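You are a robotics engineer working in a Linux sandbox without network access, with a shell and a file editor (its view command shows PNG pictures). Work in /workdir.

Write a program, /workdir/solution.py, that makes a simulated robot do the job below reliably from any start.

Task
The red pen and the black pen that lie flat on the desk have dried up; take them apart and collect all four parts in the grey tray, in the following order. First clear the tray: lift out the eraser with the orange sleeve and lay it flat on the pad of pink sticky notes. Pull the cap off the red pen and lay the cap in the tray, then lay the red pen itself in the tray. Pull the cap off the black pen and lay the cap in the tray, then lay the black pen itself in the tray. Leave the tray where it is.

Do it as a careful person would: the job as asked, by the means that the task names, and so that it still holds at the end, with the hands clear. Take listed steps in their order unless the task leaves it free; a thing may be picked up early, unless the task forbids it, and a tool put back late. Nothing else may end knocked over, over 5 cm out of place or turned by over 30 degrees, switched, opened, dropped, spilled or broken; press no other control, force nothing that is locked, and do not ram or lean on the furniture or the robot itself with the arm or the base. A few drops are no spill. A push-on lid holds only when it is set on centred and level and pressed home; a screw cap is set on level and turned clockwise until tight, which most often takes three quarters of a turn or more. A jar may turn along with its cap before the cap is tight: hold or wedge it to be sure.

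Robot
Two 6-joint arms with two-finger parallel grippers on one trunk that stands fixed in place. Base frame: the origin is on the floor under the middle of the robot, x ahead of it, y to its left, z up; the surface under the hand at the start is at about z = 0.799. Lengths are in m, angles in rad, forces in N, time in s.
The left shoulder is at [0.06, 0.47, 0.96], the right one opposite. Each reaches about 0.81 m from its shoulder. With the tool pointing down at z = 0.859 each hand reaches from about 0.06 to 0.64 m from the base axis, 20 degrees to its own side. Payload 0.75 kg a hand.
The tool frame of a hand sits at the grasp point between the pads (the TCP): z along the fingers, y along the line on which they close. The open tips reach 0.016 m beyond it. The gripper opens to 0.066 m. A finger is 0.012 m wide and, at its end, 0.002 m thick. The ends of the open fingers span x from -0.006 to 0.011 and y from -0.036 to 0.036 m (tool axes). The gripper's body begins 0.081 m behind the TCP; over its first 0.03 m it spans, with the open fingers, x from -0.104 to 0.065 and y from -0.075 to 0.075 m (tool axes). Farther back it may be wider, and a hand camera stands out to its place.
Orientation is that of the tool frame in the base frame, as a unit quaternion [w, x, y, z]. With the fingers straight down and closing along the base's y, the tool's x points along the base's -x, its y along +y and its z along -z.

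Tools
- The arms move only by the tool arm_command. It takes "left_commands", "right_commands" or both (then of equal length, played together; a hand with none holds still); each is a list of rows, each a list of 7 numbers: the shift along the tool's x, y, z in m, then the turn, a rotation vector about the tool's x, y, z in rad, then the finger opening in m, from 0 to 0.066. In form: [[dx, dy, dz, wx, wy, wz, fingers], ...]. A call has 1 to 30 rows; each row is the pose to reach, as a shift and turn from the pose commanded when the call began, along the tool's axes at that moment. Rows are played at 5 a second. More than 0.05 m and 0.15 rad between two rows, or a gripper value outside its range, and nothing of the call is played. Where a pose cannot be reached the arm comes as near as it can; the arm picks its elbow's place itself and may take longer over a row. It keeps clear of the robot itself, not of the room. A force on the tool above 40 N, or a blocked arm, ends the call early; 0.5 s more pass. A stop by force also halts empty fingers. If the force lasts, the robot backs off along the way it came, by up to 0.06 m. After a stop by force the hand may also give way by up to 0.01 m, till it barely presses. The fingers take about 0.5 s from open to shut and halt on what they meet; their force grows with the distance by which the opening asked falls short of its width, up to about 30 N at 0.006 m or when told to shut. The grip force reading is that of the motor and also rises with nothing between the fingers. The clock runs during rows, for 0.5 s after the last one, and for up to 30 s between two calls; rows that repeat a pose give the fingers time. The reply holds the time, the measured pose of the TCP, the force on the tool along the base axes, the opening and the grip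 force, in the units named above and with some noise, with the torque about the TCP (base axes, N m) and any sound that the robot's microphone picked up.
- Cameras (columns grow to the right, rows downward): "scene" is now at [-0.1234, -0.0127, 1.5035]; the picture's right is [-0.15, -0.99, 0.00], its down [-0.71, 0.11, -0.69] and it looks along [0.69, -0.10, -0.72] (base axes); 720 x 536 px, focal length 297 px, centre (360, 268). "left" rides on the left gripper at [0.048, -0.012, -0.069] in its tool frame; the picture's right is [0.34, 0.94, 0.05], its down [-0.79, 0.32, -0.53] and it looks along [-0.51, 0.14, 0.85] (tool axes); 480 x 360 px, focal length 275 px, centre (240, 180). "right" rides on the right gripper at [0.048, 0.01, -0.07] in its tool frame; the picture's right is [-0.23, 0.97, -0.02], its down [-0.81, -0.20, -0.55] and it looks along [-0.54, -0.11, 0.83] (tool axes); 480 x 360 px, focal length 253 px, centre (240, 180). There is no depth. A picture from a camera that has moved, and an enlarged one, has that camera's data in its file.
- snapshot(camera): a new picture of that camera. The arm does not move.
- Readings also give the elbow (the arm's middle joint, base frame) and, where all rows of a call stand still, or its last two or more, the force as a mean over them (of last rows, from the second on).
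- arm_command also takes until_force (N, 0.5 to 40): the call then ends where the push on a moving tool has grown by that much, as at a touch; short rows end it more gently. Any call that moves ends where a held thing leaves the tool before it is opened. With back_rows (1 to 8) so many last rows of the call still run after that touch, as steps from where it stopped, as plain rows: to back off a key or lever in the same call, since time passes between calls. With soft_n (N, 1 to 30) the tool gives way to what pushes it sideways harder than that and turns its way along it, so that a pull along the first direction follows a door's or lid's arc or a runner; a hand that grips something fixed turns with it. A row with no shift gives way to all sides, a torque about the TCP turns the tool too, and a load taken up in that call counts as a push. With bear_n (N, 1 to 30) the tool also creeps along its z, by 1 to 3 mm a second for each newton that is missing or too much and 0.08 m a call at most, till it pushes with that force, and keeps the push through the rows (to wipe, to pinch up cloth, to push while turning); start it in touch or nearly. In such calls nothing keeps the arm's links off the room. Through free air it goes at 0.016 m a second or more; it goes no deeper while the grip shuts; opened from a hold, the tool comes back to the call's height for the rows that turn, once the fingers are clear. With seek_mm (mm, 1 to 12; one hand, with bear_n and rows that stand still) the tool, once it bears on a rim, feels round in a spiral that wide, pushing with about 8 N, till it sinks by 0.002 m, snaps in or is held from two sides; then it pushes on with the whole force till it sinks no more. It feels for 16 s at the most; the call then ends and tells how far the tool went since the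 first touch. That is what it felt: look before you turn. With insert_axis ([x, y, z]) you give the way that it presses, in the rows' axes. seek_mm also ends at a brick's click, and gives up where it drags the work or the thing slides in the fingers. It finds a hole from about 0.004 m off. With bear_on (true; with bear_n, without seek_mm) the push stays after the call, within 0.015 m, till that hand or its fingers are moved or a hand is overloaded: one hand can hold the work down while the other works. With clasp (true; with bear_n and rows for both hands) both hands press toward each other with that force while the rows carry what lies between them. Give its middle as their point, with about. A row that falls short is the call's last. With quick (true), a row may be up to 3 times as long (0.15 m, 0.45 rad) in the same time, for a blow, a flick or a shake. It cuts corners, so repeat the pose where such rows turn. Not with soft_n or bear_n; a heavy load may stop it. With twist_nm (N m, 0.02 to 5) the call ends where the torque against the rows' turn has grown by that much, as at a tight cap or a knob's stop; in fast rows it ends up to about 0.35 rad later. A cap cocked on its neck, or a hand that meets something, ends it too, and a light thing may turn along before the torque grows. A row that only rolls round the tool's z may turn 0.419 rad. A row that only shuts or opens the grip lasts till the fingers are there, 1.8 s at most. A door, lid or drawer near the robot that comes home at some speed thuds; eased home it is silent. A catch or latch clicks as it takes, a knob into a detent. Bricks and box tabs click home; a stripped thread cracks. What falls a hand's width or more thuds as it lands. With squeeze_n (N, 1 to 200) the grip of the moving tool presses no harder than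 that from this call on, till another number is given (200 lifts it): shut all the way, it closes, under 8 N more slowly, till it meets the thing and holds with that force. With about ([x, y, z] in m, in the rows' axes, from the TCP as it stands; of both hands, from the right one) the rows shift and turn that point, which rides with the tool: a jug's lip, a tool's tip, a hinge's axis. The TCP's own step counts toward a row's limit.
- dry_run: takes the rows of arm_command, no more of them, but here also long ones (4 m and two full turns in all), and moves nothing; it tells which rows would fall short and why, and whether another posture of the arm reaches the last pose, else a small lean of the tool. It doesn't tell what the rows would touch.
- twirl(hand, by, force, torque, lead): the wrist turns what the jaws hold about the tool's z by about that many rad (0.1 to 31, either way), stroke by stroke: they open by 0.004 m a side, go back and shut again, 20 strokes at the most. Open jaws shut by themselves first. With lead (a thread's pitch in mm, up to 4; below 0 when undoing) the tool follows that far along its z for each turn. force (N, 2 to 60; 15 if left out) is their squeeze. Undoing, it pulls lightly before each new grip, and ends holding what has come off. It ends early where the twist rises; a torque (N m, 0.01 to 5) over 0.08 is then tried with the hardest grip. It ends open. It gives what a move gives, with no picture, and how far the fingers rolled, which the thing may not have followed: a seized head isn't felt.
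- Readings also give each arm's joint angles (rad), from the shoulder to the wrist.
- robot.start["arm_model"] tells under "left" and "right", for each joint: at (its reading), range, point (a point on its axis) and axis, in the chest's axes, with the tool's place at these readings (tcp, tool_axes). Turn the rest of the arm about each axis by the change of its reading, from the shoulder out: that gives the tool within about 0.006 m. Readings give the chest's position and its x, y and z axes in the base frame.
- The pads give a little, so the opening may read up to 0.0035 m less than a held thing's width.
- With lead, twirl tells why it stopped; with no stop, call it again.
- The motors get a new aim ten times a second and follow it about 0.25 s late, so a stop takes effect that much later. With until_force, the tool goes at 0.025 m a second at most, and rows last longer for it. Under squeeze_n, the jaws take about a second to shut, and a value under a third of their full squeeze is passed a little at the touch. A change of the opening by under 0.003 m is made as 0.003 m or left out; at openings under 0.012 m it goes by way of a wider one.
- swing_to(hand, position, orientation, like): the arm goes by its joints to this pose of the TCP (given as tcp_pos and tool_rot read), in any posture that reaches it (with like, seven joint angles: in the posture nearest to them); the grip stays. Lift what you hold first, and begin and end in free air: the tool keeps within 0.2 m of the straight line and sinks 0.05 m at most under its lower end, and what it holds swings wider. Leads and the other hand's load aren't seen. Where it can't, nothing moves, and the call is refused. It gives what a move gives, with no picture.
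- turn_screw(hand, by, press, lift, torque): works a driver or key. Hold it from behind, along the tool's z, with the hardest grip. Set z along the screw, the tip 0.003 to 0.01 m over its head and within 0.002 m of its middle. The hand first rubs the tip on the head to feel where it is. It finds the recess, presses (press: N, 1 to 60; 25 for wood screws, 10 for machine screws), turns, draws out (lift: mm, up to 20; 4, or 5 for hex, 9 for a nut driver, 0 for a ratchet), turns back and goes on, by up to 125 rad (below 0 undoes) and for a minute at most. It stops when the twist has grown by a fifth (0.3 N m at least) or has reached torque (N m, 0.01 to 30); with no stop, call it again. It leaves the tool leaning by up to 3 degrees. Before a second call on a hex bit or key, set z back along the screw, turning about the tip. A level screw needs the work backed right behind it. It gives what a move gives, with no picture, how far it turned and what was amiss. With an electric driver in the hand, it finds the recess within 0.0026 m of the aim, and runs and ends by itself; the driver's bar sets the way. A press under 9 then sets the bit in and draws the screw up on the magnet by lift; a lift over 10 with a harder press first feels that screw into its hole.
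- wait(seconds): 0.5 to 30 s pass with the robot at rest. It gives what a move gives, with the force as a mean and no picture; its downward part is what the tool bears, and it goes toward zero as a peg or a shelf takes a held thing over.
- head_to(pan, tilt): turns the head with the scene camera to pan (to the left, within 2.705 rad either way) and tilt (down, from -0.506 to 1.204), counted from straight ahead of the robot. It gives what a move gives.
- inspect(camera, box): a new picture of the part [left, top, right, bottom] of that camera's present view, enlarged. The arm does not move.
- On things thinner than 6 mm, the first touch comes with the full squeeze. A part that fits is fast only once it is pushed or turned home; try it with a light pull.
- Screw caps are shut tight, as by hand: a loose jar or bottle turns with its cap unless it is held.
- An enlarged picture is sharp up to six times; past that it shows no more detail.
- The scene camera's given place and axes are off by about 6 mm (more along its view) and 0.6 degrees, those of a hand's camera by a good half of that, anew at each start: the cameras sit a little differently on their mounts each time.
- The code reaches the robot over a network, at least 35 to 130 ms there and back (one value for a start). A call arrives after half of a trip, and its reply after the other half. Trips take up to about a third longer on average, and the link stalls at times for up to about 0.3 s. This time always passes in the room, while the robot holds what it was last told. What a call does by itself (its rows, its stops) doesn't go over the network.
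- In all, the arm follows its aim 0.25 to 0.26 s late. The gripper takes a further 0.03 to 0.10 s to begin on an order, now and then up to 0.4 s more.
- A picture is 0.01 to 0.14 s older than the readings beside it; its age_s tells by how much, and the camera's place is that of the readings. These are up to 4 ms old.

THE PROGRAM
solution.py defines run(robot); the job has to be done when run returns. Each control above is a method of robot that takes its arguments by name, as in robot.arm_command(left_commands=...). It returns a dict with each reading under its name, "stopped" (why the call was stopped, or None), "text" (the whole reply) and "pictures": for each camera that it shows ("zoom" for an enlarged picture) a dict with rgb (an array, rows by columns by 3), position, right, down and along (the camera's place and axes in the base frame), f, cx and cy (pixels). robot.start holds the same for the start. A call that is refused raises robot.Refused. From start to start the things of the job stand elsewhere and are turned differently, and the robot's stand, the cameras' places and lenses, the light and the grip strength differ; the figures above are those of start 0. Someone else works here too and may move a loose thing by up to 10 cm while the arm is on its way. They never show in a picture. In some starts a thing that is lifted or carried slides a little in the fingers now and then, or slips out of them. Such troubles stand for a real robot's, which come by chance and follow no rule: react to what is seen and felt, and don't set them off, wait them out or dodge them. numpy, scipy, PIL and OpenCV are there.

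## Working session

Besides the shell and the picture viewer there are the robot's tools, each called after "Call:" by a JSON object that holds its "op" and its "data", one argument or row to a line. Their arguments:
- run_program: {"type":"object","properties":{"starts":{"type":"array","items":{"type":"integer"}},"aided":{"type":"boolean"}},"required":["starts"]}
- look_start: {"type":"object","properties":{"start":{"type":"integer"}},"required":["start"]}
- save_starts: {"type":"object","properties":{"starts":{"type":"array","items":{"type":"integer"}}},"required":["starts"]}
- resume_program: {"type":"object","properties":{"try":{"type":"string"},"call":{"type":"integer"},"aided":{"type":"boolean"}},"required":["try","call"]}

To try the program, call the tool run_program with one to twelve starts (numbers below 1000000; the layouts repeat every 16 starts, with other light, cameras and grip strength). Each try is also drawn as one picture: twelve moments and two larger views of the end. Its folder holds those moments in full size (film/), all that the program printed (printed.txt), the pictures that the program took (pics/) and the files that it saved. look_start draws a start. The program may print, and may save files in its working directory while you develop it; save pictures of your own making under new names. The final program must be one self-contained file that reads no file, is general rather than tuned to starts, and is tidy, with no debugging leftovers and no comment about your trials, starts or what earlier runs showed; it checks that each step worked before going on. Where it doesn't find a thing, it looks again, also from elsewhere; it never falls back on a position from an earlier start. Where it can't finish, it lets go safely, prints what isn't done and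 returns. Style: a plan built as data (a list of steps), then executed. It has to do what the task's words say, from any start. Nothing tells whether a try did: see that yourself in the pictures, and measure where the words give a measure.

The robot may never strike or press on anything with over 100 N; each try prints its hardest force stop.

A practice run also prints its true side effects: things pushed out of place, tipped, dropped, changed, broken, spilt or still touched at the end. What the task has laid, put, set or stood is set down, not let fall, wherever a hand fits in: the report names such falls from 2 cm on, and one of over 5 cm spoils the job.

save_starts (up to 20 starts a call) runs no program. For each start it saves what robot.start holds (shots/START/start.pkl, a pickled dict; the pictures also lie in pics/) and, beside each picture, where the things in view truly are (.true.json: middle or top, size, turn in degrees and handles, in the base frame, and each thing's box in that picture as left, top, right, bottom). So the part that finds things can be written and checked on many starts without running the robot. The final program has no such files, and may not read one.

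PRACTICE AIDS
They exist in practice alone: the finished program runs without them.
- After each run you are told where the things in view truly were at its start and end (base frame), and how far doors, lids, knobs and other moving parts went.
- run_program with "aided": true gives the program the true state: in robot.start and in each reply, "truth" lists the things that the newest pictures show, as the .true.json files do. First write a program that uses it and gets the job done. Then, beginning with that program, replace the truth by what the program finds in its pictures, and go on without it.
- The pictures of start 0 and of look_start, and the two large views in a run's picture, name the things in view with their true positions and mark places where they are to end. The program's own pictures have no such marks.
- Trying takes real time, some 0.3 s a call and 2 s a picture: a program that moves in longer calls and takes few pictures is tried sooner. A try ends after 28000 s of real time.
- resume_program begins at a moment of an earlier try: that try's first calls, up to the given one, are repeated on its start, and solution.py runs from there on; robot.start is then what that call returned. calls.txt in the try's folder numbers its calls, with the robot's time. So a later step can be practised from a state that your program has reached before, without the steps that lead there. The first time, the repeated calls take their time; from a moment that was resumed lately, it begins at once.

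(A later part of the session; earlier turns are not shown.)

Call:
{"op": "run_program", "data": {
  "starts": [115,18,201,202,203,204,205,206,207,208,209,210]
}}

```text
start 115: the program ran to its end; ended at 464 s after 416 calls; force stops 1, the hardest at 40 N; side effects: none; picture: runs/035_start115/film.png
truly, at the start (base frame, m): eraser middle [0.586, 0.0, 0.811], turned -11.0 degrees; pink sticky notes middle [0.489, 0.169, 0.807], turned -178.0 degrees; red pen middle [0.446, -0.062, 0.807], turned 2.0 degrees; grey stamp tray middle [0.586, 0.0, 0.812], turned -11.0 degrees; grey stamp tray top [0.586, 0.0, 0.805], turned -11.0 degrees; black pen middle [0.377, -0.047, 0.807], turned -11.0 degrees; black pen cap middle [0.367, -0.098, 0.808], turned -11.0 degrees; red pen cap middle [0.449, -0.113, 0.808], turned 2.0 degrees; stamped sheet middle [0.578, -0.315, 0.802], its own corners [[0.483, -0.206, 0.804], [0.473, -0.419, 0.802], [0.677, -0.427, 0.805], [0.683, -0.212, 0.802]], 100% lying open; blank white sheet middle [0.567, 0.358, 0.802], its own corners [[0.489, 0.46, 0.804], [0.498, 0.25, 0.805], [0.645, 0.256, 0.802], [0.636, 0.466, 0.802]], 100% lying open
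truly, at the end (base frame, m): eraser middle [0.492, 0.167, 0.817], turned -58.0 degrees; pink sticky notes middle [0.489, 0.169, 0.807], turned -178.0 degrees; red pen middle [0.592, -0.005, 0.809], turned -29.0 degrees; grey stamp tray middle [0.584, -0.002, 0.812], turned -10.0 degrees; grey stamp tray top [0.584, -0.002, 0.805], turned -10.0 degrees; black pen middle [0.572, -0.002, 0.809], turned -35.0 degrees; violet ink pad lid middle [0.475, -0.528, 0.813], turned to -0.0 degrees (shut 0.0, open 178.0); violet ink pad middle [0.475, -0.529, 0.806], turned -55.0 degrees; yellow slip middle [0.544, 0.588, 0.802], its own corners [[0.498, 0.666, 0.804], [0.486, 0.519, 0.802], [0.59, 0.511, 0.805], [0.602, 0.658, 0.802]], 100% lying open; blank white sheet middle [0.567, 0.358, 0.802], its own corners [[0.489, 0.46, 0.804], [0.498, 0.25, 0.805], [0.645, 0.256, 0.802], [0.636, 0.466, 0.802]], 100% lying open; cream stamp middle [0.618, -0.469, 0.82], turned 117.0 degrees; stamped sheet middle [0.578, -0.315, 0.802], its own corners [[0.483, -0.206, 0.804], [0.473, -0.419, 0.802], [0.677, -0.427, 0.805], [0.683, -0.212, 0.802]], 100% lying open; teal stamp middle [0.621, -0.609, 0.82], turned 32.0 degrees; teal stamp cap middle [0.621, -0.609, 0.807], turned 32.0 degrees
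truly, parts that move: violet ink pad lid turns from 0 (shut) to 178 (open) degrees: -0 at the start, -0 to -0 on the way, -0 at the end; red ink pad lid turns from 0 (shut) to 178 (open) degrees: -0 at the start, -0 to -0 on the way, -0 at the end
Trying to lay the eraser on the pad: the eraser slipped out of the left hand
Trying to pull the cap off the black pen: the cap did not come off
Done: the eraser lies on the pad and the four parts lie in the tray.

start 18: the program ran to its end; ended at 702 s after 611 calls; force stops 0; side effects: none; picture: runs/035_start18/film.png
truly, at the start (base frame, m): eraser middle [0.608, -0.045, 0.818], turned -19.0 degrees; pink sticky notes middle [0.434, 0.116, 0.813], turned -80.0 degrees; red pen middle [0.484, -0.108, 0.814], turned -12.0 degrees; grey stamp tray middle [0.608, -0.045, 0.819], turned -19.0 degrees; grey stamp tray top [0.608, -0.045, 0.812], turned -19.0 degrees; black pen middle [0.413, -0.099, 0.814], turned -9.0 degrees; black pen cap middle [0.405, -0.15, 0.815], turned -9.0 degrees; red pen cap middle [0.473, -0.159, 0.815], turned -12.0 degrees; stamped sheet middle [0.611, -0.363, 0.809], its own corners [[0.518, -0.254, 0.811], [0.505, -0.466, 0.809], [0.709, -0.476, 0.812], [0.717, -0.261, 0.809]], 100% lying open; blank white sheet middle [0.606, 0.31, 0.809], its own corners [[0.529, 0.413, 0.811], [0.536, 0.203, 0.812], [0.684, 0.208, 0.809], [0.676, 0.418, 0.809]], 100% lying open
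truly, at the end (base frame, m): eraser middle [0.43, 0.121, 0.824], turned 74.0 degrees; pink sticky notes middle [0.434, 0.116, 0.813], turned -80.0 degrees; red pen middle [0.616, -0.045, 0.816], turned -38.0 degrees; grey stamp tray middle [0.608, -0.046, 0.819], turned -19.0 degrees; grey stamp tray top [0.608, -0.046, 0.812], turned -19.0 degrees; black pen middle [0.601, -0.038, 0.816], turned -38.0 degrees; yellow slip middle [0.585, 0.541, 0.809], its own corners [[0.539, 0.619, 0.811], [0.526, 0.471, 0.809], [0.631, 0.462, 0.812], [0.644, 0.61, 0.809]], 100% lying open; violet ink pad lid middle [0.57, -0.621, 0.82], turned to -0.0 degrees (shut 0.0, open 178.0); violet ink pad middle [0.571, -0.621, 0.813], turned -63.0 degrees; stamped sheet middle [0.611, -0.363, 0.809], its own corners [[0.518, -0.254, 0.811], [0.505, -0.466, 0.809], [0.709, -0.476, 0.812], [0.717, -0.261, 0.809]], 100% lying open; blank white sheet middle [0.606, 0.31, 0.809], its own corners [[0.529, 0.413, 0.811], [0.536, 0.203, 0.812], [0.684, 0.208, 0.809], [0.676, 0.418, 0.809]], 100% lying open
truly, parts that move: violet ink pad lid turns from 0 (shut) to 178 (open) degrees: -0 at the start, -0 to -0 on the way, -0 at the end; red ink pad lid turns from 0 (shut) to 178 (open) degrees: -0 at the start, -0 to -0 on the way, -0 at the end
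Trying to pull the cap off the black pen: the cap did not come off
Trying to pull the cap off the black pen: the cap did not come off
Trying to pull the cap off the black pen: the black barrel slipped out of the right hand
Done: the eraser lies on the pad and the four parts lie in the tray.

start 201: the program ran to its end; ended at 367 s after 305 calls; force stops 0; side effects: none; picture: runs/035_start201/film.png
truly, at the start (base frame, m): eraser middle [0.631, -0.096, 0.808], turned 3.0 degrees; pink sticky notes middle [0.518, -0.006, 0.804], turned 95.0 degrees; red pen middle [0.495, -0.163, 0.804], turned 8.0 degrees; grey stamp tray middle [0.631, -0.096, 0.809], turned 3.0 degrees; grey stamp tray top [0.631, -0.096, 0.802], turned 3.0 degrees; black pen middle [0.44, -0.156, 0.804], turned 22.0 degrees; black pen cap middle [0.46, -0.204, 0.805], turned 22.0 degrees; red pen cap middle [0.503, -0.214, 0.805], turned 8.0 degrees; blank white sheet middle [0.592, 0.264, 0.799], its own corners [[0.505, 0.358, 0.801], [0.532, 0.15, 0.802], [0.679, 0.169, 0.798], [0.652, 0.378, 0.798]], 100% lying open; red ink pad lid middle [0.729, 0.206, 0.81], turned to -0.0 degrees (shut 0.0, open 178.0); red ink pad middle [0.729, 0.206, 0.803], turned -64.0 degrees
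truly, at the end (base frame, m): eraser middle [0.517, -0.004, 0.815], turned 50.0 degrees; pink sticky notes middle [0.518, -0.006, 0.804], turned 95.0 degrees; red pen middle [0.638, -0.1, 0.806], turned -16.0 degrees; grey stamp tray middle [0.631, -0.097, 0.809], turned 4.0 degrees; grey stamp tray top [0.631, -0.097, 0.802], turned 4.0 degrees; black pen middle [0.626, -0.101, 0.806], turned -16.0 degrees; yellow slip middle [0.549, 0.491, 0.799], its own corners [[0.496, 0.565, 0.801], [0.497, 0.417, 0.798], [0.602, 0.418, 0.802], [0.601, 0.566, 0.798]], 100% lying open; violet ink pad lid middle [0.573, -0.612, 0.81], turned to -0.0 degrees (shut 0.0, open 178.0); violet ink pad middle [0.573, -0.613, 0.803], turned -77.0 degrees; blank white sheet middle [0.592, 0.264, 0.799], its own corners [[0.505, 0.358, 0.801], [0.532, 0.15, 0.802], [0.679, 0.169, 0.798], [0.652, 0.378, 0.798]], 100% lying open; stamped sheet middle [0.662, -0.406, 0.799], its own corners [[0.558, -0.306, 0.801], [0.566, -0.518, 0.798], [0.77, -0.508, 0.802], [0.757, -0.294, 0.798]], 100% lying open
truly, parts that move: red ink pad lid turns from 0 (shut) to 178 (open) degrees: -0 at the start, -0 to -0 on the way, -0 at the end; violet ink pad lid turns from 0 (shut) to 178 (open) degrees: -0 at the start, -0 to -0 on the way, -0 at the end
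Done: the eraser lies on the pad and the four parts lie in the tray.

start 202: the program ran to its end; ended at 317 s after 272 calls; force stops 0; side effects: none; picture: runs/035_start202/film.png
truly, at the start (base frame, m): eraser middle [0.598, -0.031, 0.815], turned -6.0 degrees; pink sticky notes middle [0.304, 0.12, 0.81], turned -57.0 degrees; red pen middle [0.434, -0.093, 0.811], turned -2.0 degrees; grey stamp tray middle [0.598, -0.031, 0.816], turned -6.0 degrees; grey stamp tray top [0.598, -0.031, 0.809], turned -6.0 degrees; black pen middle [0.366, -0.102, 0.811], turned 7.0 degrees; black pen cap middle [0.374, -0.154, 0.812], turned 7.0 degrees; red pen cap middle [0.433, -0.145, 0.812], turned -2.0 degrees
truly, at the end (base frame, m): eraser middle [0.304, 0.123, 0.821], turned 84.0 degrees; pink sticky notes middle [0.304, 0.12, 0.81], turned -57.0 degrees; red pen middle [0.604, -0.033, 0.813], turned -25.0 degrees; grey stamp tray middle [0.598, -0.031, 0.816], turned -6.0 degrees; grey stamp tray top [0.598, -0.031, 0.809], turned -6.0 degrees; black pen middle [0.59, -0.031, 0.813], turned -26.0 degrees; violet ink pad lid middle [0.536, -0.596, 0.817], turned to -0.0 degrees (shut 0.0, open 178.0); violet ink pad middle [0.537, -0.596, 0.81], turned -61.0 degrees; yellow slip middle [0.562, 0.54, 0.806], its own corners [[0.517, 0.619, 0.808], [0.503, 0.472, 0.805], [0.607, 0.462, 0.809], [0.621, 0.609, 0.805]], 100% lying open; stamped sheet middle [0.581, -0.364, 0.806], its own corners [[0.488, -0.253, 0.808], [0.474, -0.465, 0.805], [0.678, -0.477, 0.809], [0.687, -0.262, 0.805]], 100% lying open; blank white sheet middle [0.581, 0.31, 0.806], its own corners [[0.504, 0.413, 0.808], [0.51, 0.203, 0.809], [0.658, 0.207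, 0.805], [0.652, 0.417, 0.805]], 100% lying open; cream stamp middle [0.62, -0.561, 0.824], turned 59.0 degrees; cream stamp cap middle [0.62, -0.561, 0.81], turned 59.0 degrees
truly, parts that move: violet ink pad lid turns from 0 (shut) to 178 (open) degrees: -0 at the start, -0 to -0 on the way, -0 at the end; red ink pad lid turns from 0 (shut) to 178 (open) degrees: -0 at the start, -0 to -0 on the way, -0 at the end
Trying to lay the red barrel in the tray: the red barrel does not show where it was
Done: the eraser lies on the pad and the four parts lie in the tray.

start 203: the program ran to its end; ended at 328 s after 284 calls; force stops 0; side effects: none; picture: runs/035_start203/film.png
truly, at the start (base frame, m): eraser middle [0.568, 0.003, 0.805], turned 17.0 degrees; pink sticky notes middle [0.425, 0.15, 0.8], turned -180.0 degrees; red pen middle [0.443, -0.079, 0.8], turned 5.0 degrees; grey stamp tray middle [0.568, 0.003, 0.806], turned 17.0 degrees; grey stamp tray top [0.568, 0.003, 0.799], turned 17.0 degrees; black pen middle [0.373, -0.063, 0.8], turned -13.0 degrees; black pen cap middle [0.362, -0.114, 0.802], turned -13.0 degrees; red pen cap middle [0.448, -0.131, 0.802], turned 5.0 degrees; stamped sheet middle [0.589, -0.323, 0.795], its own corners [[0.49, -0.218, 0.797], [0.488, -0.43, 0.795], [0.693, -0.43, 0.799], [0.69, -0.215, 0.795]], 100% lying open; blank white sheet middle [0.551, 0.35, 0.795], its own corners [[0.469, 0.448, 0.798], [0.486, 0.239, 0.799], [0.633, 0.251, 0.795], [0.616, 0.46, 0.795]], 100% lying open
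truly, at the end (base frame, m): eraser middle [0.43, 0.154, 0.811], turned 44.0 degrees; pink sticky notes middle [0.425, 0.15, 0.8], turned -180.0 degrees; red pen middle [0.565, 0.0, 0.803], turned 35.0 degrees; grey stamp tray middle [0.564, 0.004, 0.806], turned 17.0 degrees; grey stamp tray top [0.564, 0.004, 0.799], turned 17.0 degrees; black pen middle [0.548, 0.003, 0.803], turned 36.0 degrees; violet ink pad lid middle [0.537, -0.494, 0.807], turned to -0.0 degrees (shut 0.0, open 178.0); violet ink pad middle [0.538, -0.495, 0.8], turned -42.0 degrees; yellow slip middle [0.519, 0.579, 0.795], its own corners [[0.469, 0.655, 0.798], [0.464, 0.507, 0.795], [0.568, 0.503, 0.799], [0.574, 0.651, 0.795]], 100% lying open; blank white sheet middle [0.551, 0.35, 0.795], its own corners [[0.469, 0.448, 0.798], [0.486, 0.239, 0.799], [0.633, 0.251, 0.795], [0.616, 0.46, 0.795]], 100% lying open; stamped sheet middle [0.589, -0.323, 0.795], its own corners [[0.49, -0.218, 0.797], [0.488, -0.43, 0.795], [0.693, -0.43, 0.799], [0.69, -0.215, 0.795]], 100% lying open; teal stamp middle [0.638, -0.54, 0.814], turned 116.0 degrees; teal stamp cap middle [0.638, -0.54, 0.8], turned 116.0 degrees; cream stamp middle [0.667, -0.483, 0.814], turned 85.0 degrees; cream stamp cap middle [0.667, -0.483, 0.8], turned 85.0 degrees
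truly, parts that move: violet ink pad lid turns from 0 (shut) to 178 (open) degrees: -0 at the start, -0 to -0 on the way, -0 at the end; red ink pad lid turns from 0 (shut) to 178 (open) degrees: -0 at the start, -0 to -0 on the way, -0 at the end
Done: the eraser lies on the pad and the four parts lie in the tray.

start 204: the program ran to its end; ended at 430 s after 360 calls; force stops 0; side effects: none; picture: runs/035_start204/film.png
truly, at the start (base frame, m): eraser middle [0.654, 0.086, 0.815], turned -2.0 degrees; pink sticky notes middle [0.428, 0.181, 0.81], turned -74.0 degrees; red pen middle [0.536, 0.006, 0.811], turned 3.0 degrees; grey stamp tray middle [0.654, 0.086, 0.816], turned -2.0 degrees; grey stamp tray top [0.654, 0.086, 0.809], turned -2.0 degrees; black pen middle [0.47, 0.002, 0.811], turned 6.0 degrees; black pen cap middle [0.476, -0.05, 0.812], turned 6.0 degrees; red pen cap middle [0.539, -0.046, 0.812], turned 3.0 degrees; blank white sheet middle [0.606, 0.438, 0.806], its own corners [[0.515, 0.529, 0.808], [0.55, 0.322, 0.809], [0.696, 0.347, 0.806], [0.661, 0.554, 0.806]], 100% lying open; stamped sheet middle [0.701, -0.229, 0.806], its own corners [[0.593, -0.133, 0.808], [0.609, -0.345, 0.806], [0.812, -0.327, 0.809], [0.791, -0.113, 0.806]], 100% lying open
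truly, at the end (base frame, m): eraser middle [0.43, 0.183, 0.82], turned 54.0 degrees; pink sticky notes middle [0.428, 0.181, 0.81], turned -74.0 degrees; red pen middle [0.66, 0.087, 0.813], turned 21.0 degrees; grey stamp tray middle [0.653, 0.086, 0.816], turned -2.0 degrees; grey stamp tray top [0.653, 0.086, 0.809], turned -2.0 degrees; black pen middle [0.648, 0.09, 0.813], turned 21.0 degrees; blank white sheet middle [0.606, 0.438, 0.806], its own corners [[0.515, 0.529, 0.808], [0.55, 0.322, 0.809], [0.696, 0.347, 0.806], [0.661, 0.554, 0.806]], 100% lying open; yellow slip middle [0.555, 0.664, 0.806], its own corners [[0.499, 0.735, 0.808], [0.505, 0.587, 0.806], [0.61, 0.592, 0.809], [0.604, 0.74, 0.806]], 100% lying open
truly, parts that move: red ink pad lid turns from 0 (shut) to 178 (open) degrees: -0 at the start, -0 to -0 on the way, -0 at the end; violet ink pad lid turns from 0 (shut) to 178 (open) degrees: -0 at the start, -0 to -0 on the way, -0 at the end
Done: the eraser lies on the pad and the four parts lie in the tray.

start 205: the program ran to its end; ended at 345 s after 315 calls; force stops 0; side effects: none; picture: runs/035_start205/film.png
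truly, at the start (base frame, m): eraser middle [0.592, -0.062, 0.802], turned -2.0 degrees; pink sticky notes middle [0.346, 0.123, 0.798], turned 169.0 degrees; red pen middle [0.463, -0.113, 0.798], turned -16.0 degrees; grey stamp tray middle [0.592, -0.062, 0.804], turned -2.0 degrees; grey stamp tray top [0.592, -0.062, 0.797], turned -2.0 degrees; black pen middle [0.389, -0.095, 0.798], turned -13.0 degrees; black pen cap middle [0.378, -0.146, 0.799], turned -13.0 degrees; red pen cap middle [0.45, -0.163, 0.799], turned -16.0 degrees; blank white sheet middle [0.603, 0.293, 0.793], its own corners [[0.531, 0.399, 0.796], [0.527, 0.19, 0.797], [0.675, 0.187, 0.793], [0.679, 0.397, 0.793]], 100% lying open; stamped sheet middle [0.574, -0.38, 0.793], its own corners [[0.486, -0.265, 0.795], [0.463, -0.477, 0.793], [0.666, -0.497, 0.796], [0.685, -0.283, 0.793]], 100% lying open; violet ink pad lid middle [0.487, -0.556, 0.805], turned to -0.0 degrees (shut 0.0, open 178.0); violet ink pad middle [0.488, -0.557, 0.798], turned -96.0 degrees; red ink pad lid middle [0.757, 0.341, 0.805], turned to -0.0 degrees (shut 0.0, open 178.0); red ink pad middle [0.758, 0.34, 0.798], turned -63.0 degrees
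truly, at the end (base frame, m): eraser middle [0.347, 0.125, 0.809], turned 43.0 degrees; pink sticky notes middle [0.346, 0.123, 0.798], turned 169.0 degrees; red pen middle [0.601, -0.062, 0.801], turned -21.0 degrees; grey stamp tray middle [0.59, -0.061, 0.804], turned -2.0 degrees; grey stamp tray top [0.59, -0.061, 0.797], turned -2.0 degrees; black pen middle [0.58, -0.06, 0.801], turned -21.0 degrees; violet ink pad lid middle [0.487, -0.556, 0.805], turned to -0.0 degrees (shut 0.0, open 178.0); violet ink pad middle [0.488, -0.557, 0.798], turned -96.0 degrees; stamped sheet middle [0.574, -0.38, 0.793], its own corners [[0.486, -0.265, 0.795], [0.463, -0.477, 0.793], [0.666, -0.497, 0.796], [0.685, -0.283, 0.793]], 100% lying open; cream stamp middle [0.593, -0.553, 0.812], turned 50.0 degrees; cream stamp cap middle [0.593, -0.553, 0.798], turned 50.0 degrees; yellow slip middle [0.594, 0.524, 0.793], its own corners [[0.552, 0.605, 0.796], [0.532, 0.458, 0.793], [0.636, 0.444, 0.796], [0.656, 0.591, 0.793]], 100% lying open; teal stamp middle [0.595, -0.605, 0.812], turned 62.0 degrees; teal stamp cap middle [0.595, -0.605, 0.798], turned 62.0 degrees; blank white sheet middle [0.603, 0.293, 0.793], its own corners [[0.531, 0.399, 0.796], [0.527, 0.19, 0.797], [0.675, 0.187, 0.793], [0.679, 0.397, 0.793]], 100% lying open
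truly, parts that move: violet ink pad lid turns from 0 (shut) to 178 (open) degrees: -0 at the start, -0 to -0 on the way, -0 at the end; red ink pad lid turns from 0 (shut) to 178 (open) degrees: -0 at the start, -0 to -0 on the way, -0 at the end
Done: the eraser lies on the pad and the four parts lie in the tray.

start 206: the program ran to its end; ended at 521 s after 462 calls; force stops 1, the hardest at 40 N; side effects: none; picture: runs/035_start206/film.png
truly, at the start (base frame, m): eraser middle [0.675, 0.131, 0.807], turned 24.0 degrees; pink sticky notes middle [0.629, 0.298, 0.803], turned -105.0 degrees; red pen middle [0.527, 0.055, 0.803], turned 3.0 degrees; grey stamp tray middle [0.675, 0.131, 0.808], turned 24.0 degrees; grey stamp tray top [0.675, 0.131, 0.801], turned 24.0 degrees; black pen middle [0.477, 0.043, 0.803], turned -4.0 degrees; black pen cap middle [0.474, -0.009, 0.804], turned -4.0 degrees; red pen cap middle [0.53, 0.003, 0.804], turned 3.0 degrees; blank white sheet middle [0.626, 0.483, 0.798], its own corners [[0.538, 0.577, 0.8], [0.568, 0.369, 0.801], [0.714, 0.39, 0.798], [0.685, 0.598, 0.798]], 100% lying open; stamped sheet middle [0.703, -0.186, 0.798], its own corners [[0.598, -0.087, 0.8], [0.608, -0.299, 0.798], [0.813, -0.287, 0.801], [0.797, -0.072, 0.798]], 100% lying open
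truly, at the end (base frame, m): eraser middle [0.633, 0.301, 0.813], turned 22.0 degrees; pink sticky notes middle [0.629, 0.298, 0.803], turned -105.0 degrees; red pen middle [0.679, 0.139, 0.805], turned 43.0 degrees; grey stamp tray middle [0.672, 0.131, 0.808], turned 23.0 degrees; grey stamp tray top [0.672, 0.131, 0.801], turned 23.0 degrees; black pen middle [0.658, 0.132, 0.805], turned 43.0 degrees; blank white sheet middle [0.626, 0.483, 0.798], its own corners [[0.538, 0.577, 0.8], [0.568, 0.369, 0.801], [0.714, 0.39, 0.798], [0.685, 0.598, 0.798]], 100% lying open; violet ink pad lid middle [0.639, -0.405, 0.809], turned to -0.0 degrees (shut 0.0, open 178.0); violet ink pad middle [0.639, -0.406, 0.802], turned -123.0 degrees; yellow slip middle [0.581, 0.71, 0.798], its own corners [[0.527, 0.783, 0.8], [0.53, 0.635, 0.798], [0.635, 0.638, 0.801], [0.632, 0.785, 0.798]], 100% lying open
truly, parts that move: violet ink pad lid turns from 0 (shut) to 178 (open) degrees: -0 at the start, -0 to -0 on the way, -0 at the end; red ink pad lid turns from 0 (shut) to 178 (open) degrees: -0 at the start, -0 to -0 on the way, -0 at the end
Trying to pull the cap off the red pen: the cap did not come off
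Done: the eraser lies on the pad and the four parts lie in the tray.

start 207: the program ran to its end; ended at 406 s after 339 calls; force stops 0; side effects: none; picture: runs/035_start207/film.png
truly, at the start (base frame, m): eraser middle [0.661, -0.108, 0.815], turned -10.0 degrees; pink sticky notes middle [0.388, 0.113, 0.81], turned -68.0 degrees; red pen middle [0.525, -0.179, 0.81], turned -4.0 degrees; grey stamp tray middle [0.661, -0.108, 0.816], turned -10.0 degrees; grey stamp tray top [0.661, -0.108, 0.809], turned -10.0 degrees; black pen middle [0.456, -0.212, 0.81], turned 9.0 degrees; black pen cap middle [0.465, -0.264, 0.812], turned 9.0 degrees; red pen cap middle [0.522, -0.231, 0.812], turned -4.0 degrees; blank white sheet middle [0.598, 0.236, 0.805], its own corners [[0.507, 0.328, 0.808], [0.542, 0.121, 0.809], [0.688, 0.145, 0.805], [0.653, 0.352, 0.805]], 100% lying open
truly, at the end (base frame, m): eraser middle [0.388, 0.111, 0.822], turned 73.0 degrees; pink sticky notes middle [0.388, 0.113, 0.81], turned -68.0 degrees; red pen middle [0.668, -0.111, 0.813], turned -27.0 degrees; grey stamp tray middle [0.664, -0.108, 0.816], turned -9.0 degrees; grey stamp tray top [0.664, -0.108, 0.809], turned -9.0 degrees; black pen middle [0.651, -0.103, 0.813], turned -27.0 degrees; yellow slip middle [0.546, 0.462, 0.805], its own corners [[0.49, 0.533, 0.808], [0.497, 0.386, 0.805], [0.602, 0.391, 0.809], [0.595, 0.538, 0.805]], 100% lying open
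truly, parts that move: red ink pad lid turns from 0 (shut) to 178 (open) degrees: -0 at the start, -0 to -0 on the way, -0 at the end; violet ink pad lid turns from 0 (shut) to 178 (open) degrees: -0 at the start, -0 to -0 on the way, -0 at the end
Done: the eraser lies on the pad and the four parts lie in the tray.

start 208: the program ran to its end; ended at 342 s after 312 calls; force stops 0; side effects: none; picture: runs/035_start208/film.png
truly, at the start (base frame, m): eraser middle [0.633, -0.082, 0.809], turned -2.0 degrees; pink sticky notes middle [0.501, 0.082, 0.803], turned -146.0 degrees; red pen middle [0.464, -0.138, 0.804], turned -6.0 degrees; grey stamp tray middle [0.633, -0.082, 0.81], turned -2.0 degrees; grey stamp tray top [0.633, -0.082, 0.803], turned -2.0 degrees; black pen middle [0.419, -0.128, 0.804], turned -10.0 degrees; black pen cap middle [0.411, -0.18, 0.805], turned -10.0 degrees; red pen cap middle [0.459, -0.19, 0.805], turned -6.0 degrees; stamped sheet middle [0.603, -0.401, 0.799], its own corners [[0.513, -0.288, 0.801], [0.492, -0.5, 0.799], [0.696, -0.517, 0.802], [0.712, -0.303, 0.799]], 100% lying open; blank white sheet middle [0.624, 0.272, 0.799], its own corners [[0.551, 0.377, 0.802], [0.55, 0.167, 0.802], [0.698, 0.166, 0.799], [0.699, 0.376, 0.799]], 100% lying open; violet ink pad lid middle [0.53, -0.592, 0.811], turned to -0.0 degrees (shut 0.0, open 178.0); violet ink pad middle [0.53, -0.593, 0.804], turned -69.0 degrees
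truly, at the end (base frame, m): eraser middle [0.5, 0.083, 0.814], turned 63.0 degrees; pink sticky notes middle [0.501, 0.082, 0.803], turned -146.0 degrees; red pen middle [0.642, -0.083, 0.807], turned -22.0 degrees; grey stamp tray middle [0.633, -0.082, 0.81], turned -2.0 degrees; grey stamp tray top [0.633, -0.082, 0.803], turned -2.0 degrees; black pen middle [0.622, -0.08, 0.806], turned -21.0 degrees; violet ink pad lid middle [0.53, -0.592, 0.811], turned to -0.0 degrees (shut 0.0, open 178.0); violet ink pad middle [0.53, -0.593, 0.804], turned -69.0 degrees; stamped sheet middle [0.603, -0.401, 0.799], its own corners [[0.513, -0.288, 0.801], [0.492, -0.5, 0.799], [0.696, -0.517, 0.802], [0.712, -0.303, 0.799]], 100% lying open; yellow slip middle [0.613, 0.503, 0.799], its own corners [[0.57, 0.583, 0.802], [0.551, 0.436, 0.799], [0.655, 0.423, 0.802], [0.674, 0.57, 0.799]], 100% lying open; teal stamp middle [0.59, -0.682, 0.818], turned 120.0 degrees; teal stamp cap middle [0.59, -0.682, 0.804], turned 120.0 degrees; pink stamp middle [0.659, -0.58, 0.818], turned -66.0 degrees; pink stamp cap middle [0.659, -0.58, 0.804], turned -66.0 degrees; blank white sheet middle [0.624, 0.272, 0.799], its own corners [[0.551, 0.377, 0.802], [0.55, 0.167, 0.802], [0.698, 0.166, 0.799], [0.699, 0.376, 0.799]], 100% lying open
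truly, parts that move: violet ink pad lid turns from 0 (shut) to 178 (open) degrees: -0 at the start, -0 to -0 on the way, -0 at the end; red ink pad lid turns from 0 (shut) to 178 (open) degrees: -0 at the start, -0 to -0 on the way, -0 at the end
Done: the eraser lies on the pad and the four parts lie in the tray.

start 209: the program ran to its end; ended at 341 s after 282 calls; force stops 0; side effects: none; picture: runs/035_start209/film.png
truly, at the start (base frame, m): eraser middle [0.595, -0.019, 0.813], turned 19.0 degrees; pink sticky notes middle [0.422, 0.062, 0.809], turned -59.0 degrees; red pen middle [0.452, -0.08, 0.809], turned -8.0 degrees; grey stamp tray middle [0.595, -0.019, 0.815], turned 19.0 degrees; grey stamp tray top [0.595, -0.019, 0.808], turned 19.0 degrees; black pen middle [0.381, -0.084, 0.809], turned 12.0 degrees; black pen cap middle [0.392, -0.135, 0.81], turned 12.0 degrees; red pen cap middle [0.446, -0.131, 0.81], turned -8.0 degrees; stamped sheet middle [0.618, -0.333, 0.804], its own corners [[0.518, -0.229, 0.806], [0.518, -0.441, 0.804], [0.722, -0.439, 0.807], [0.717, -0.224, 0.804]], 100% lying open; blank white sheet middle [0.574, 0.34, 0.804], its own corners [[0.49, 0.437, 0.807], [0.51, 0.228, 0.808], [0.657, 0.242, 0.804], [0.638, 0.451, 0.804]], 100% lying open; violet ink pad lid middle [0.553, -0.527, 0.816], turned to -0.0 degrees (shut 0.0, open 178.0); violet ink pad middle [0.553, -0.528, 0.809], turned -133.0 degrees
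truly, at the end (base frame, m): eraser middle [0.419, 0.066, 0.819], turned 77.0 degrees; pink sticky notes middle [0.422, 0.062, 0.809], turned -59.0 degrees; red pen middle [0.599, -0.02, 0.812], turned -5.0 degrees; grey stamp tray middle [0.594, -0.019, 0.815], turned 19.0 degrees; grey stamp tray top [0.594, -0.019, 0.808], turned 19.0 degrees; black pen middle [0.583, -0.026, 0.812], turned -4.0 degrees; violet ink pad lid middle [0.553, -0.527, 0.816], turned to -0.0 degrees (shut 0.0, open 178.0); violet ink pad middle [0.553, -0.528, 0.809], turned -133.0 degrees; yellow slip middle [0.539, 0.568, 0.804], its own corners [[0.489, 0.644, 0.807], [0.485, 0.496, 0.804], [0.59, 0.493, 0.807], [0.594, 0.641, 0.804]], 100% lying open; blank white sheet middle [0.574, 0.34, 0.804], its own corners [[0.49, 0.437, 0.807], [0.51, 0.228, 0.808], [0.657, 0.242, 0.804], [0.638, 0.451, 0.804]], 100% lying open; stamped sheet middle [0.618, -0.333, 0.804], its own corners [[0.518, -0.229, 0.806], [0.518, -0.441, 0.804], [0.722, -0.439, 0.807], [0.717, -0.224, 0.804]], 100% lying open; cream stamp middle [0.662, -0.591, 0.823], turned 72.0 degrees; cream stamp cap middle [0.662, -0.591, 0.809], turned 72.0 degrees
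truly, parts that move: violet ink pad lid turns from 0 (shut) to 178 (open) degrees: -0 at the start, -0 to -0 on the way, -0 at the end; red ink pad lid turns from 0 (shut) to 178 (open) degrees: -0 at the start, -0 to -0 on the way, -0 at the end
Done: the eraser lies on the pad and the four parts lie in the tray.

start 210: the program ran to its end; ended at 493 s after 431 calls; force stops 0; side effects: none; picture: runs/035_start210/film.png
truly, at the start (base frame, m): eraser middle [0.608, -0.045, 0.818], turned -19.0 degrees; pink sticky notes middle [0.434, 0.116, 0.813], turned -80.0 degrees; red pen middle [0.484, -0.108, 0.814], turned -12.0 degrees; grey stamp tray middle [0.608, -0.045, 0.819], turned -19.0 degrees; grey stamp tray top [0.608, -0.045, 0.812], turned -19.0 degrees; black pen middle [0.413, -0.099, 0.814], turned -9.0 degrees; black pen cap middle [0.405, -0.15, 0.815], turned -9.0 degrees; red pen cap middle [0.473, -0.159, 0.815], turned -12.0 degrees; stamped sheet middle [0.611, -0.363, 0.809], its own corners [[0.518, -0.254, 0.811], [0.505, -0.466, 0.809], [0.709, -0.475, 0.812], [0.717, -0.261, 0.809]], 100% lying open; blank white sheet middle [0.606, 0.31, 0.809], its own corners [[0.529, 0.413, 0.811], [0.536, 0.203, 0.812], [0.683, 0.208, 0.809], [0.676, 0.418, 0.809]], 100% lying open
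truly, at the end (base frame, m): eraser middle [0.434, 0.12, 0.824], turned 57.0 degrees; pink sticky notes middle [0.434, 0.116, 0.813], turned -80.0 degrees; red pen middle [0.616, -0.052, 0.816], turned -38.0 degrees; grey stamp tray middle [0.61, -0.05, 0.819], turned -19.0 degrees; grey stamp tray top [0.61, -0.05, 0.812], turned -19.0 degrees; black pen middle [0.597, -0.047, 0.816], turned -37.0 degrees; violet ink pad lid middle [0.57, -0.62, 0.82], turned to -0.0 degrees (shut 0.0, open 178.0); yellow slip middle [0.585, 0.541, 0.809], its own corners [[0.539, 0.619, 0.811], [0.526, 0.471, 0.809], [0.631, 0.463, 0.812], [0.644, 0.61, 0.809]], 100% lying open; violet ink pad middle [0.571, -0.621, 0.813], turned -63.0 degrees; stamped sheet middle [0.611, -0.363, 0.809], its own corners [[0.518, -0.254, 0.811], [0.505, -0.466, 0.809], [0.709, -0.475, 0.812], [0.717, -0.261, 0.809]], 100% lying open; blank white sheet middle [0.606, 0.31, 0.809], its own corners [[0.529, 0.413, 0.811], [0.536, 0.203, 0.812], [0.683, 0.208, 0.809], [0.676, 0.418, 0.809]], 100% lying open
truly, parts that move: violet ink pad lid turns from 0 (shut) to 178 (open) degrees: -0 at the start, -0 to -0 on the way, -0 at the end; red ink pad lid turns from 0 (shut) to 178 (open) degrees: -0 at the start, -0 to -0 on the way, -0 at the end
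Trying to lay the eraser on the pad: the eraser slipped out of the right hand
Trying to pull the cap off the red pen: the cap did not come off
Done: the eraser lies on the pad and the four parts lie in the tray.
```

```bash
cd /workdir && ls && ls dev src && wc -l src/*.py && python3 dev/rep.py 035 | head -150
```

```text
build.py
dev
pics
runs
shots
solution.py
src
start0
tr.py
dev:
al.py
al2.py
base0.py
chk.py
cm.py
col.py
cond.py
ed.py
eff.py
ends.py
er.py
er2.py
er3.py
feat.py
fl.py
fric.py
fric2.py
fric3.py
fric4.py
gaps.py
gone.py
hues.py
ink.py
intray.py
layout.py
lib.py
margins.py
mont.py
multi.py
plan.py
pull2.py
pull3.py
pulls.py
raw.py
redfp.py
refit.py
reg.py
rep.py
side.py
src_v1
src_v2
src_v3
src_v4
src_v5
t.sh
tip.py
tsee.py
tv.py
vw.py
x1.py
x2.py
x3.py
x4.py
x5.py
x6.py
x7.py
x8.py

src:
a_head.py
b_see.py
c_arm.py
d_plan.py
e_job.py
z_trace.py
   43 src/a_head.py
  436 src/b_see.py
  271 src/c_arm.py
  181 src/d_plan.py
  554 src/e_job.py
   22 src/z_trace.py
 1507 total
== 035_start115
   [41] NOTE arm_command stopped in row 3 (left hand): the held thing left the tool; the commanded pose is now the measured one []
   [41] PRINT Trying to lay the eraser on the pad: the eraser slipped out of the left hand
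   [247] PRINT Trying to pull the cap off the black pen: the cap did not come off
   [376] NOTE arm_command stopped in row 1 (right hand): the force on the tool passed its limit at 40 N  []
   [416] PRINT Done: the eraser lies on the pad and the four parts lie in the tray.
   grip ['21.7'] pulls ['[11.3 25.2 -7.5] slid 0.348', '[-16.4  11.8  13.2] slid -2.965'] downs [2, -2, 0, 0, 1, -1] align min 0.74
== 035_start18
   [247] PRINT Trying to pull the cap off the black pen: the cap did not come off
   [400] PRINT Trying to pull the cap off the black pen: the cap did not come off
   [529] NOTE arm_command stopped in row 2 (right hand): the held thing left the tool; the commanded pose is now the measured one []
   [533] PRINT Trying to pull the cap off the black pen: the black barrel slipped out of the right hand
   [611] PRINT Done: the eraser lies on the pad and the four parts lie in the tray.
   grip ['24.2'] pulls ['[10.1 28.2 -8.3] slid 0.267', '[-15.5  26.1  13. ] slid -0.226'] downs [3, 0, 1, 1, -1, 0, 1, 0, -1, 0] align min 0.68
== 035_start201
   [305] PRINT Done: the eraser lies on the pad and the four parts lie in the tray.
   grip ['27.2'] pulls ['[ 10.  -28.   -8.8] slid -0.253', '[-14.7  11.6  -6.9] slid -0.303'] downs [0, 0, 2, 1, 0, 0] align min 0.62
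== 035_start202
   [134] PRINT Trying to lay the red barrel in the tray: the red barrel does not show where it was
   [272] PRINT Done: the eraser lies on the pad and the four parts lie in the tray.
   grip ['33.2'] pulls ['[10.4 22.2 -7.5] slid -0.08', '[ 7.5 17.7 -7.9] slid -0.131'] downs [2, -1, -1, 0, 0] align min 0.7
== 035_start203
  tray moved 140 [-4.  1.]
   [284] PRINT Done: the eraser lies on the pad and the four parts lie in the tray.
   grip ['29.2'] pulls ['[ 8.5 26.3 -7.1] slid 0.27', '[10.3 28.  -8. ] slid 0.715'] downs [0, -2, -1, -1, 0] align min 0.78
== 035_start204
   [360] PRINT Done: the eraser lies on the pad and the four parts lie in the tray.
   grip ['33.1'] pulls ['[ 21.3 -28.3  -4.8] slid -0.135', '[ 17.  -30.   -5.8] slid 0.476'] downs [6, -2, -1, 0, 0, 0, 0] align min 0.69
== 035_start205
  tray moved 169 [-2.  0.]
   [315] PRINT Done: the eraser lies on the pad and the four parts lie in the tray.
   grip ['24.8'] pulls ['[15.9 25.6 -8.7] slid 0.168', '[ 10.3  26.1 -10.1] slid 0.01'] downs [5, 0, -1, -1, 0, 0] align min 0.72
== 035_start206
   [27] NOTE arm_command None ['left hand out of reach, approached as far as the arm can: row 1 (row 1: joint 2 at its end (1 is at the shoulder); short 
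   [29] NOTE arm_command None ['left hand out of reach, approached as far as the arm can: row 1 (row 1: joint 2 at its end (1 is at the shoulder); short 
   [32] NOTE arm_command None ['left hand out of reach, approached as far as the arm can: row 1 (row 1: joint 2 at its end (1 is at the shoulder); short 
   [103] NOTE arm_command stopped in row 3 (right hand): the force on the tool passed its limit at 40 N  []
   [117] PRINT Trying to pull the cap off the red pen: the cap did not come off
  tray moved 286 [-3. -3.]
  tray moved 321 [-3. -2.]
  tray moved 426 [3. 4.]
   [462] PRINT Done: the eraser lies on the pad and the four parts lie in the tray.
   grip ['32.7'] pulls ['[-5.4 18.4 12.5] slid -2.624', '[ 14.1 -24.   -7.2] slid -0.374'] downs [9, -1, 0, 1, 0, -1, -2, -1] align min 0.71
== 035_start207
  tray moved 57 [ 3. -0.]
   [339] PRINT Done: the eraser lies on the pad and the four parts lie in the tray.
   grip ['29.2'] pulls ['[12.9 20.7 -7.2] slid 0.441', '[ 9.3 27.5 -8.6] slid 0.44'] downs [5, 0, -1, 0, 0, -1, 1] align min 0.7
== 035_start208
   [312] PRINT Done: the eraser lies on the pad and the four parts lie in the tray.
   grip ['27.8'] pulls ['[11.2 33.2 -8.9] slid 0.209', '[12.  17.9 -9.6] slid -0.231'] downs [4, 0, 0, 0, -5, -1] align min 0.75
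== 035_start209
   [282] PRINT Done: the eraser lies on the pad and the four parts lie in the tray.
   grip ['32.8'] pulls ['[13.5 22.6 -7.3] slid -0.073', '[ 8.3 24.4 -8. ] slid 0.224'] downs [1, 0, -1, 3, -1] align min 0.7
== 035_start210
   [42] NOTE arm_command stopped in row 16 (right hand): the held thing left the tool; the commanded pose is now the measured one []
   [42] PRINT Trying to lay the eraser on the pad: the eraser slipped out of the right hand
   [166] PRINT Trying to pull the cap off the red pen: the cap did not come off
  tray moved 397 [ 2. -4.]
   [431] PRINT Done: the eraser lies on the pad and the four parts lie in the tray.
   grip ['31.9'] pulls ['[-12.   18.6  12. ] slid -0.474', '[ 9.2 29.1 -8.5] slid 0.094'] downs [2, 0, 1, 1, 0, -3, -2] align min 0.76
```

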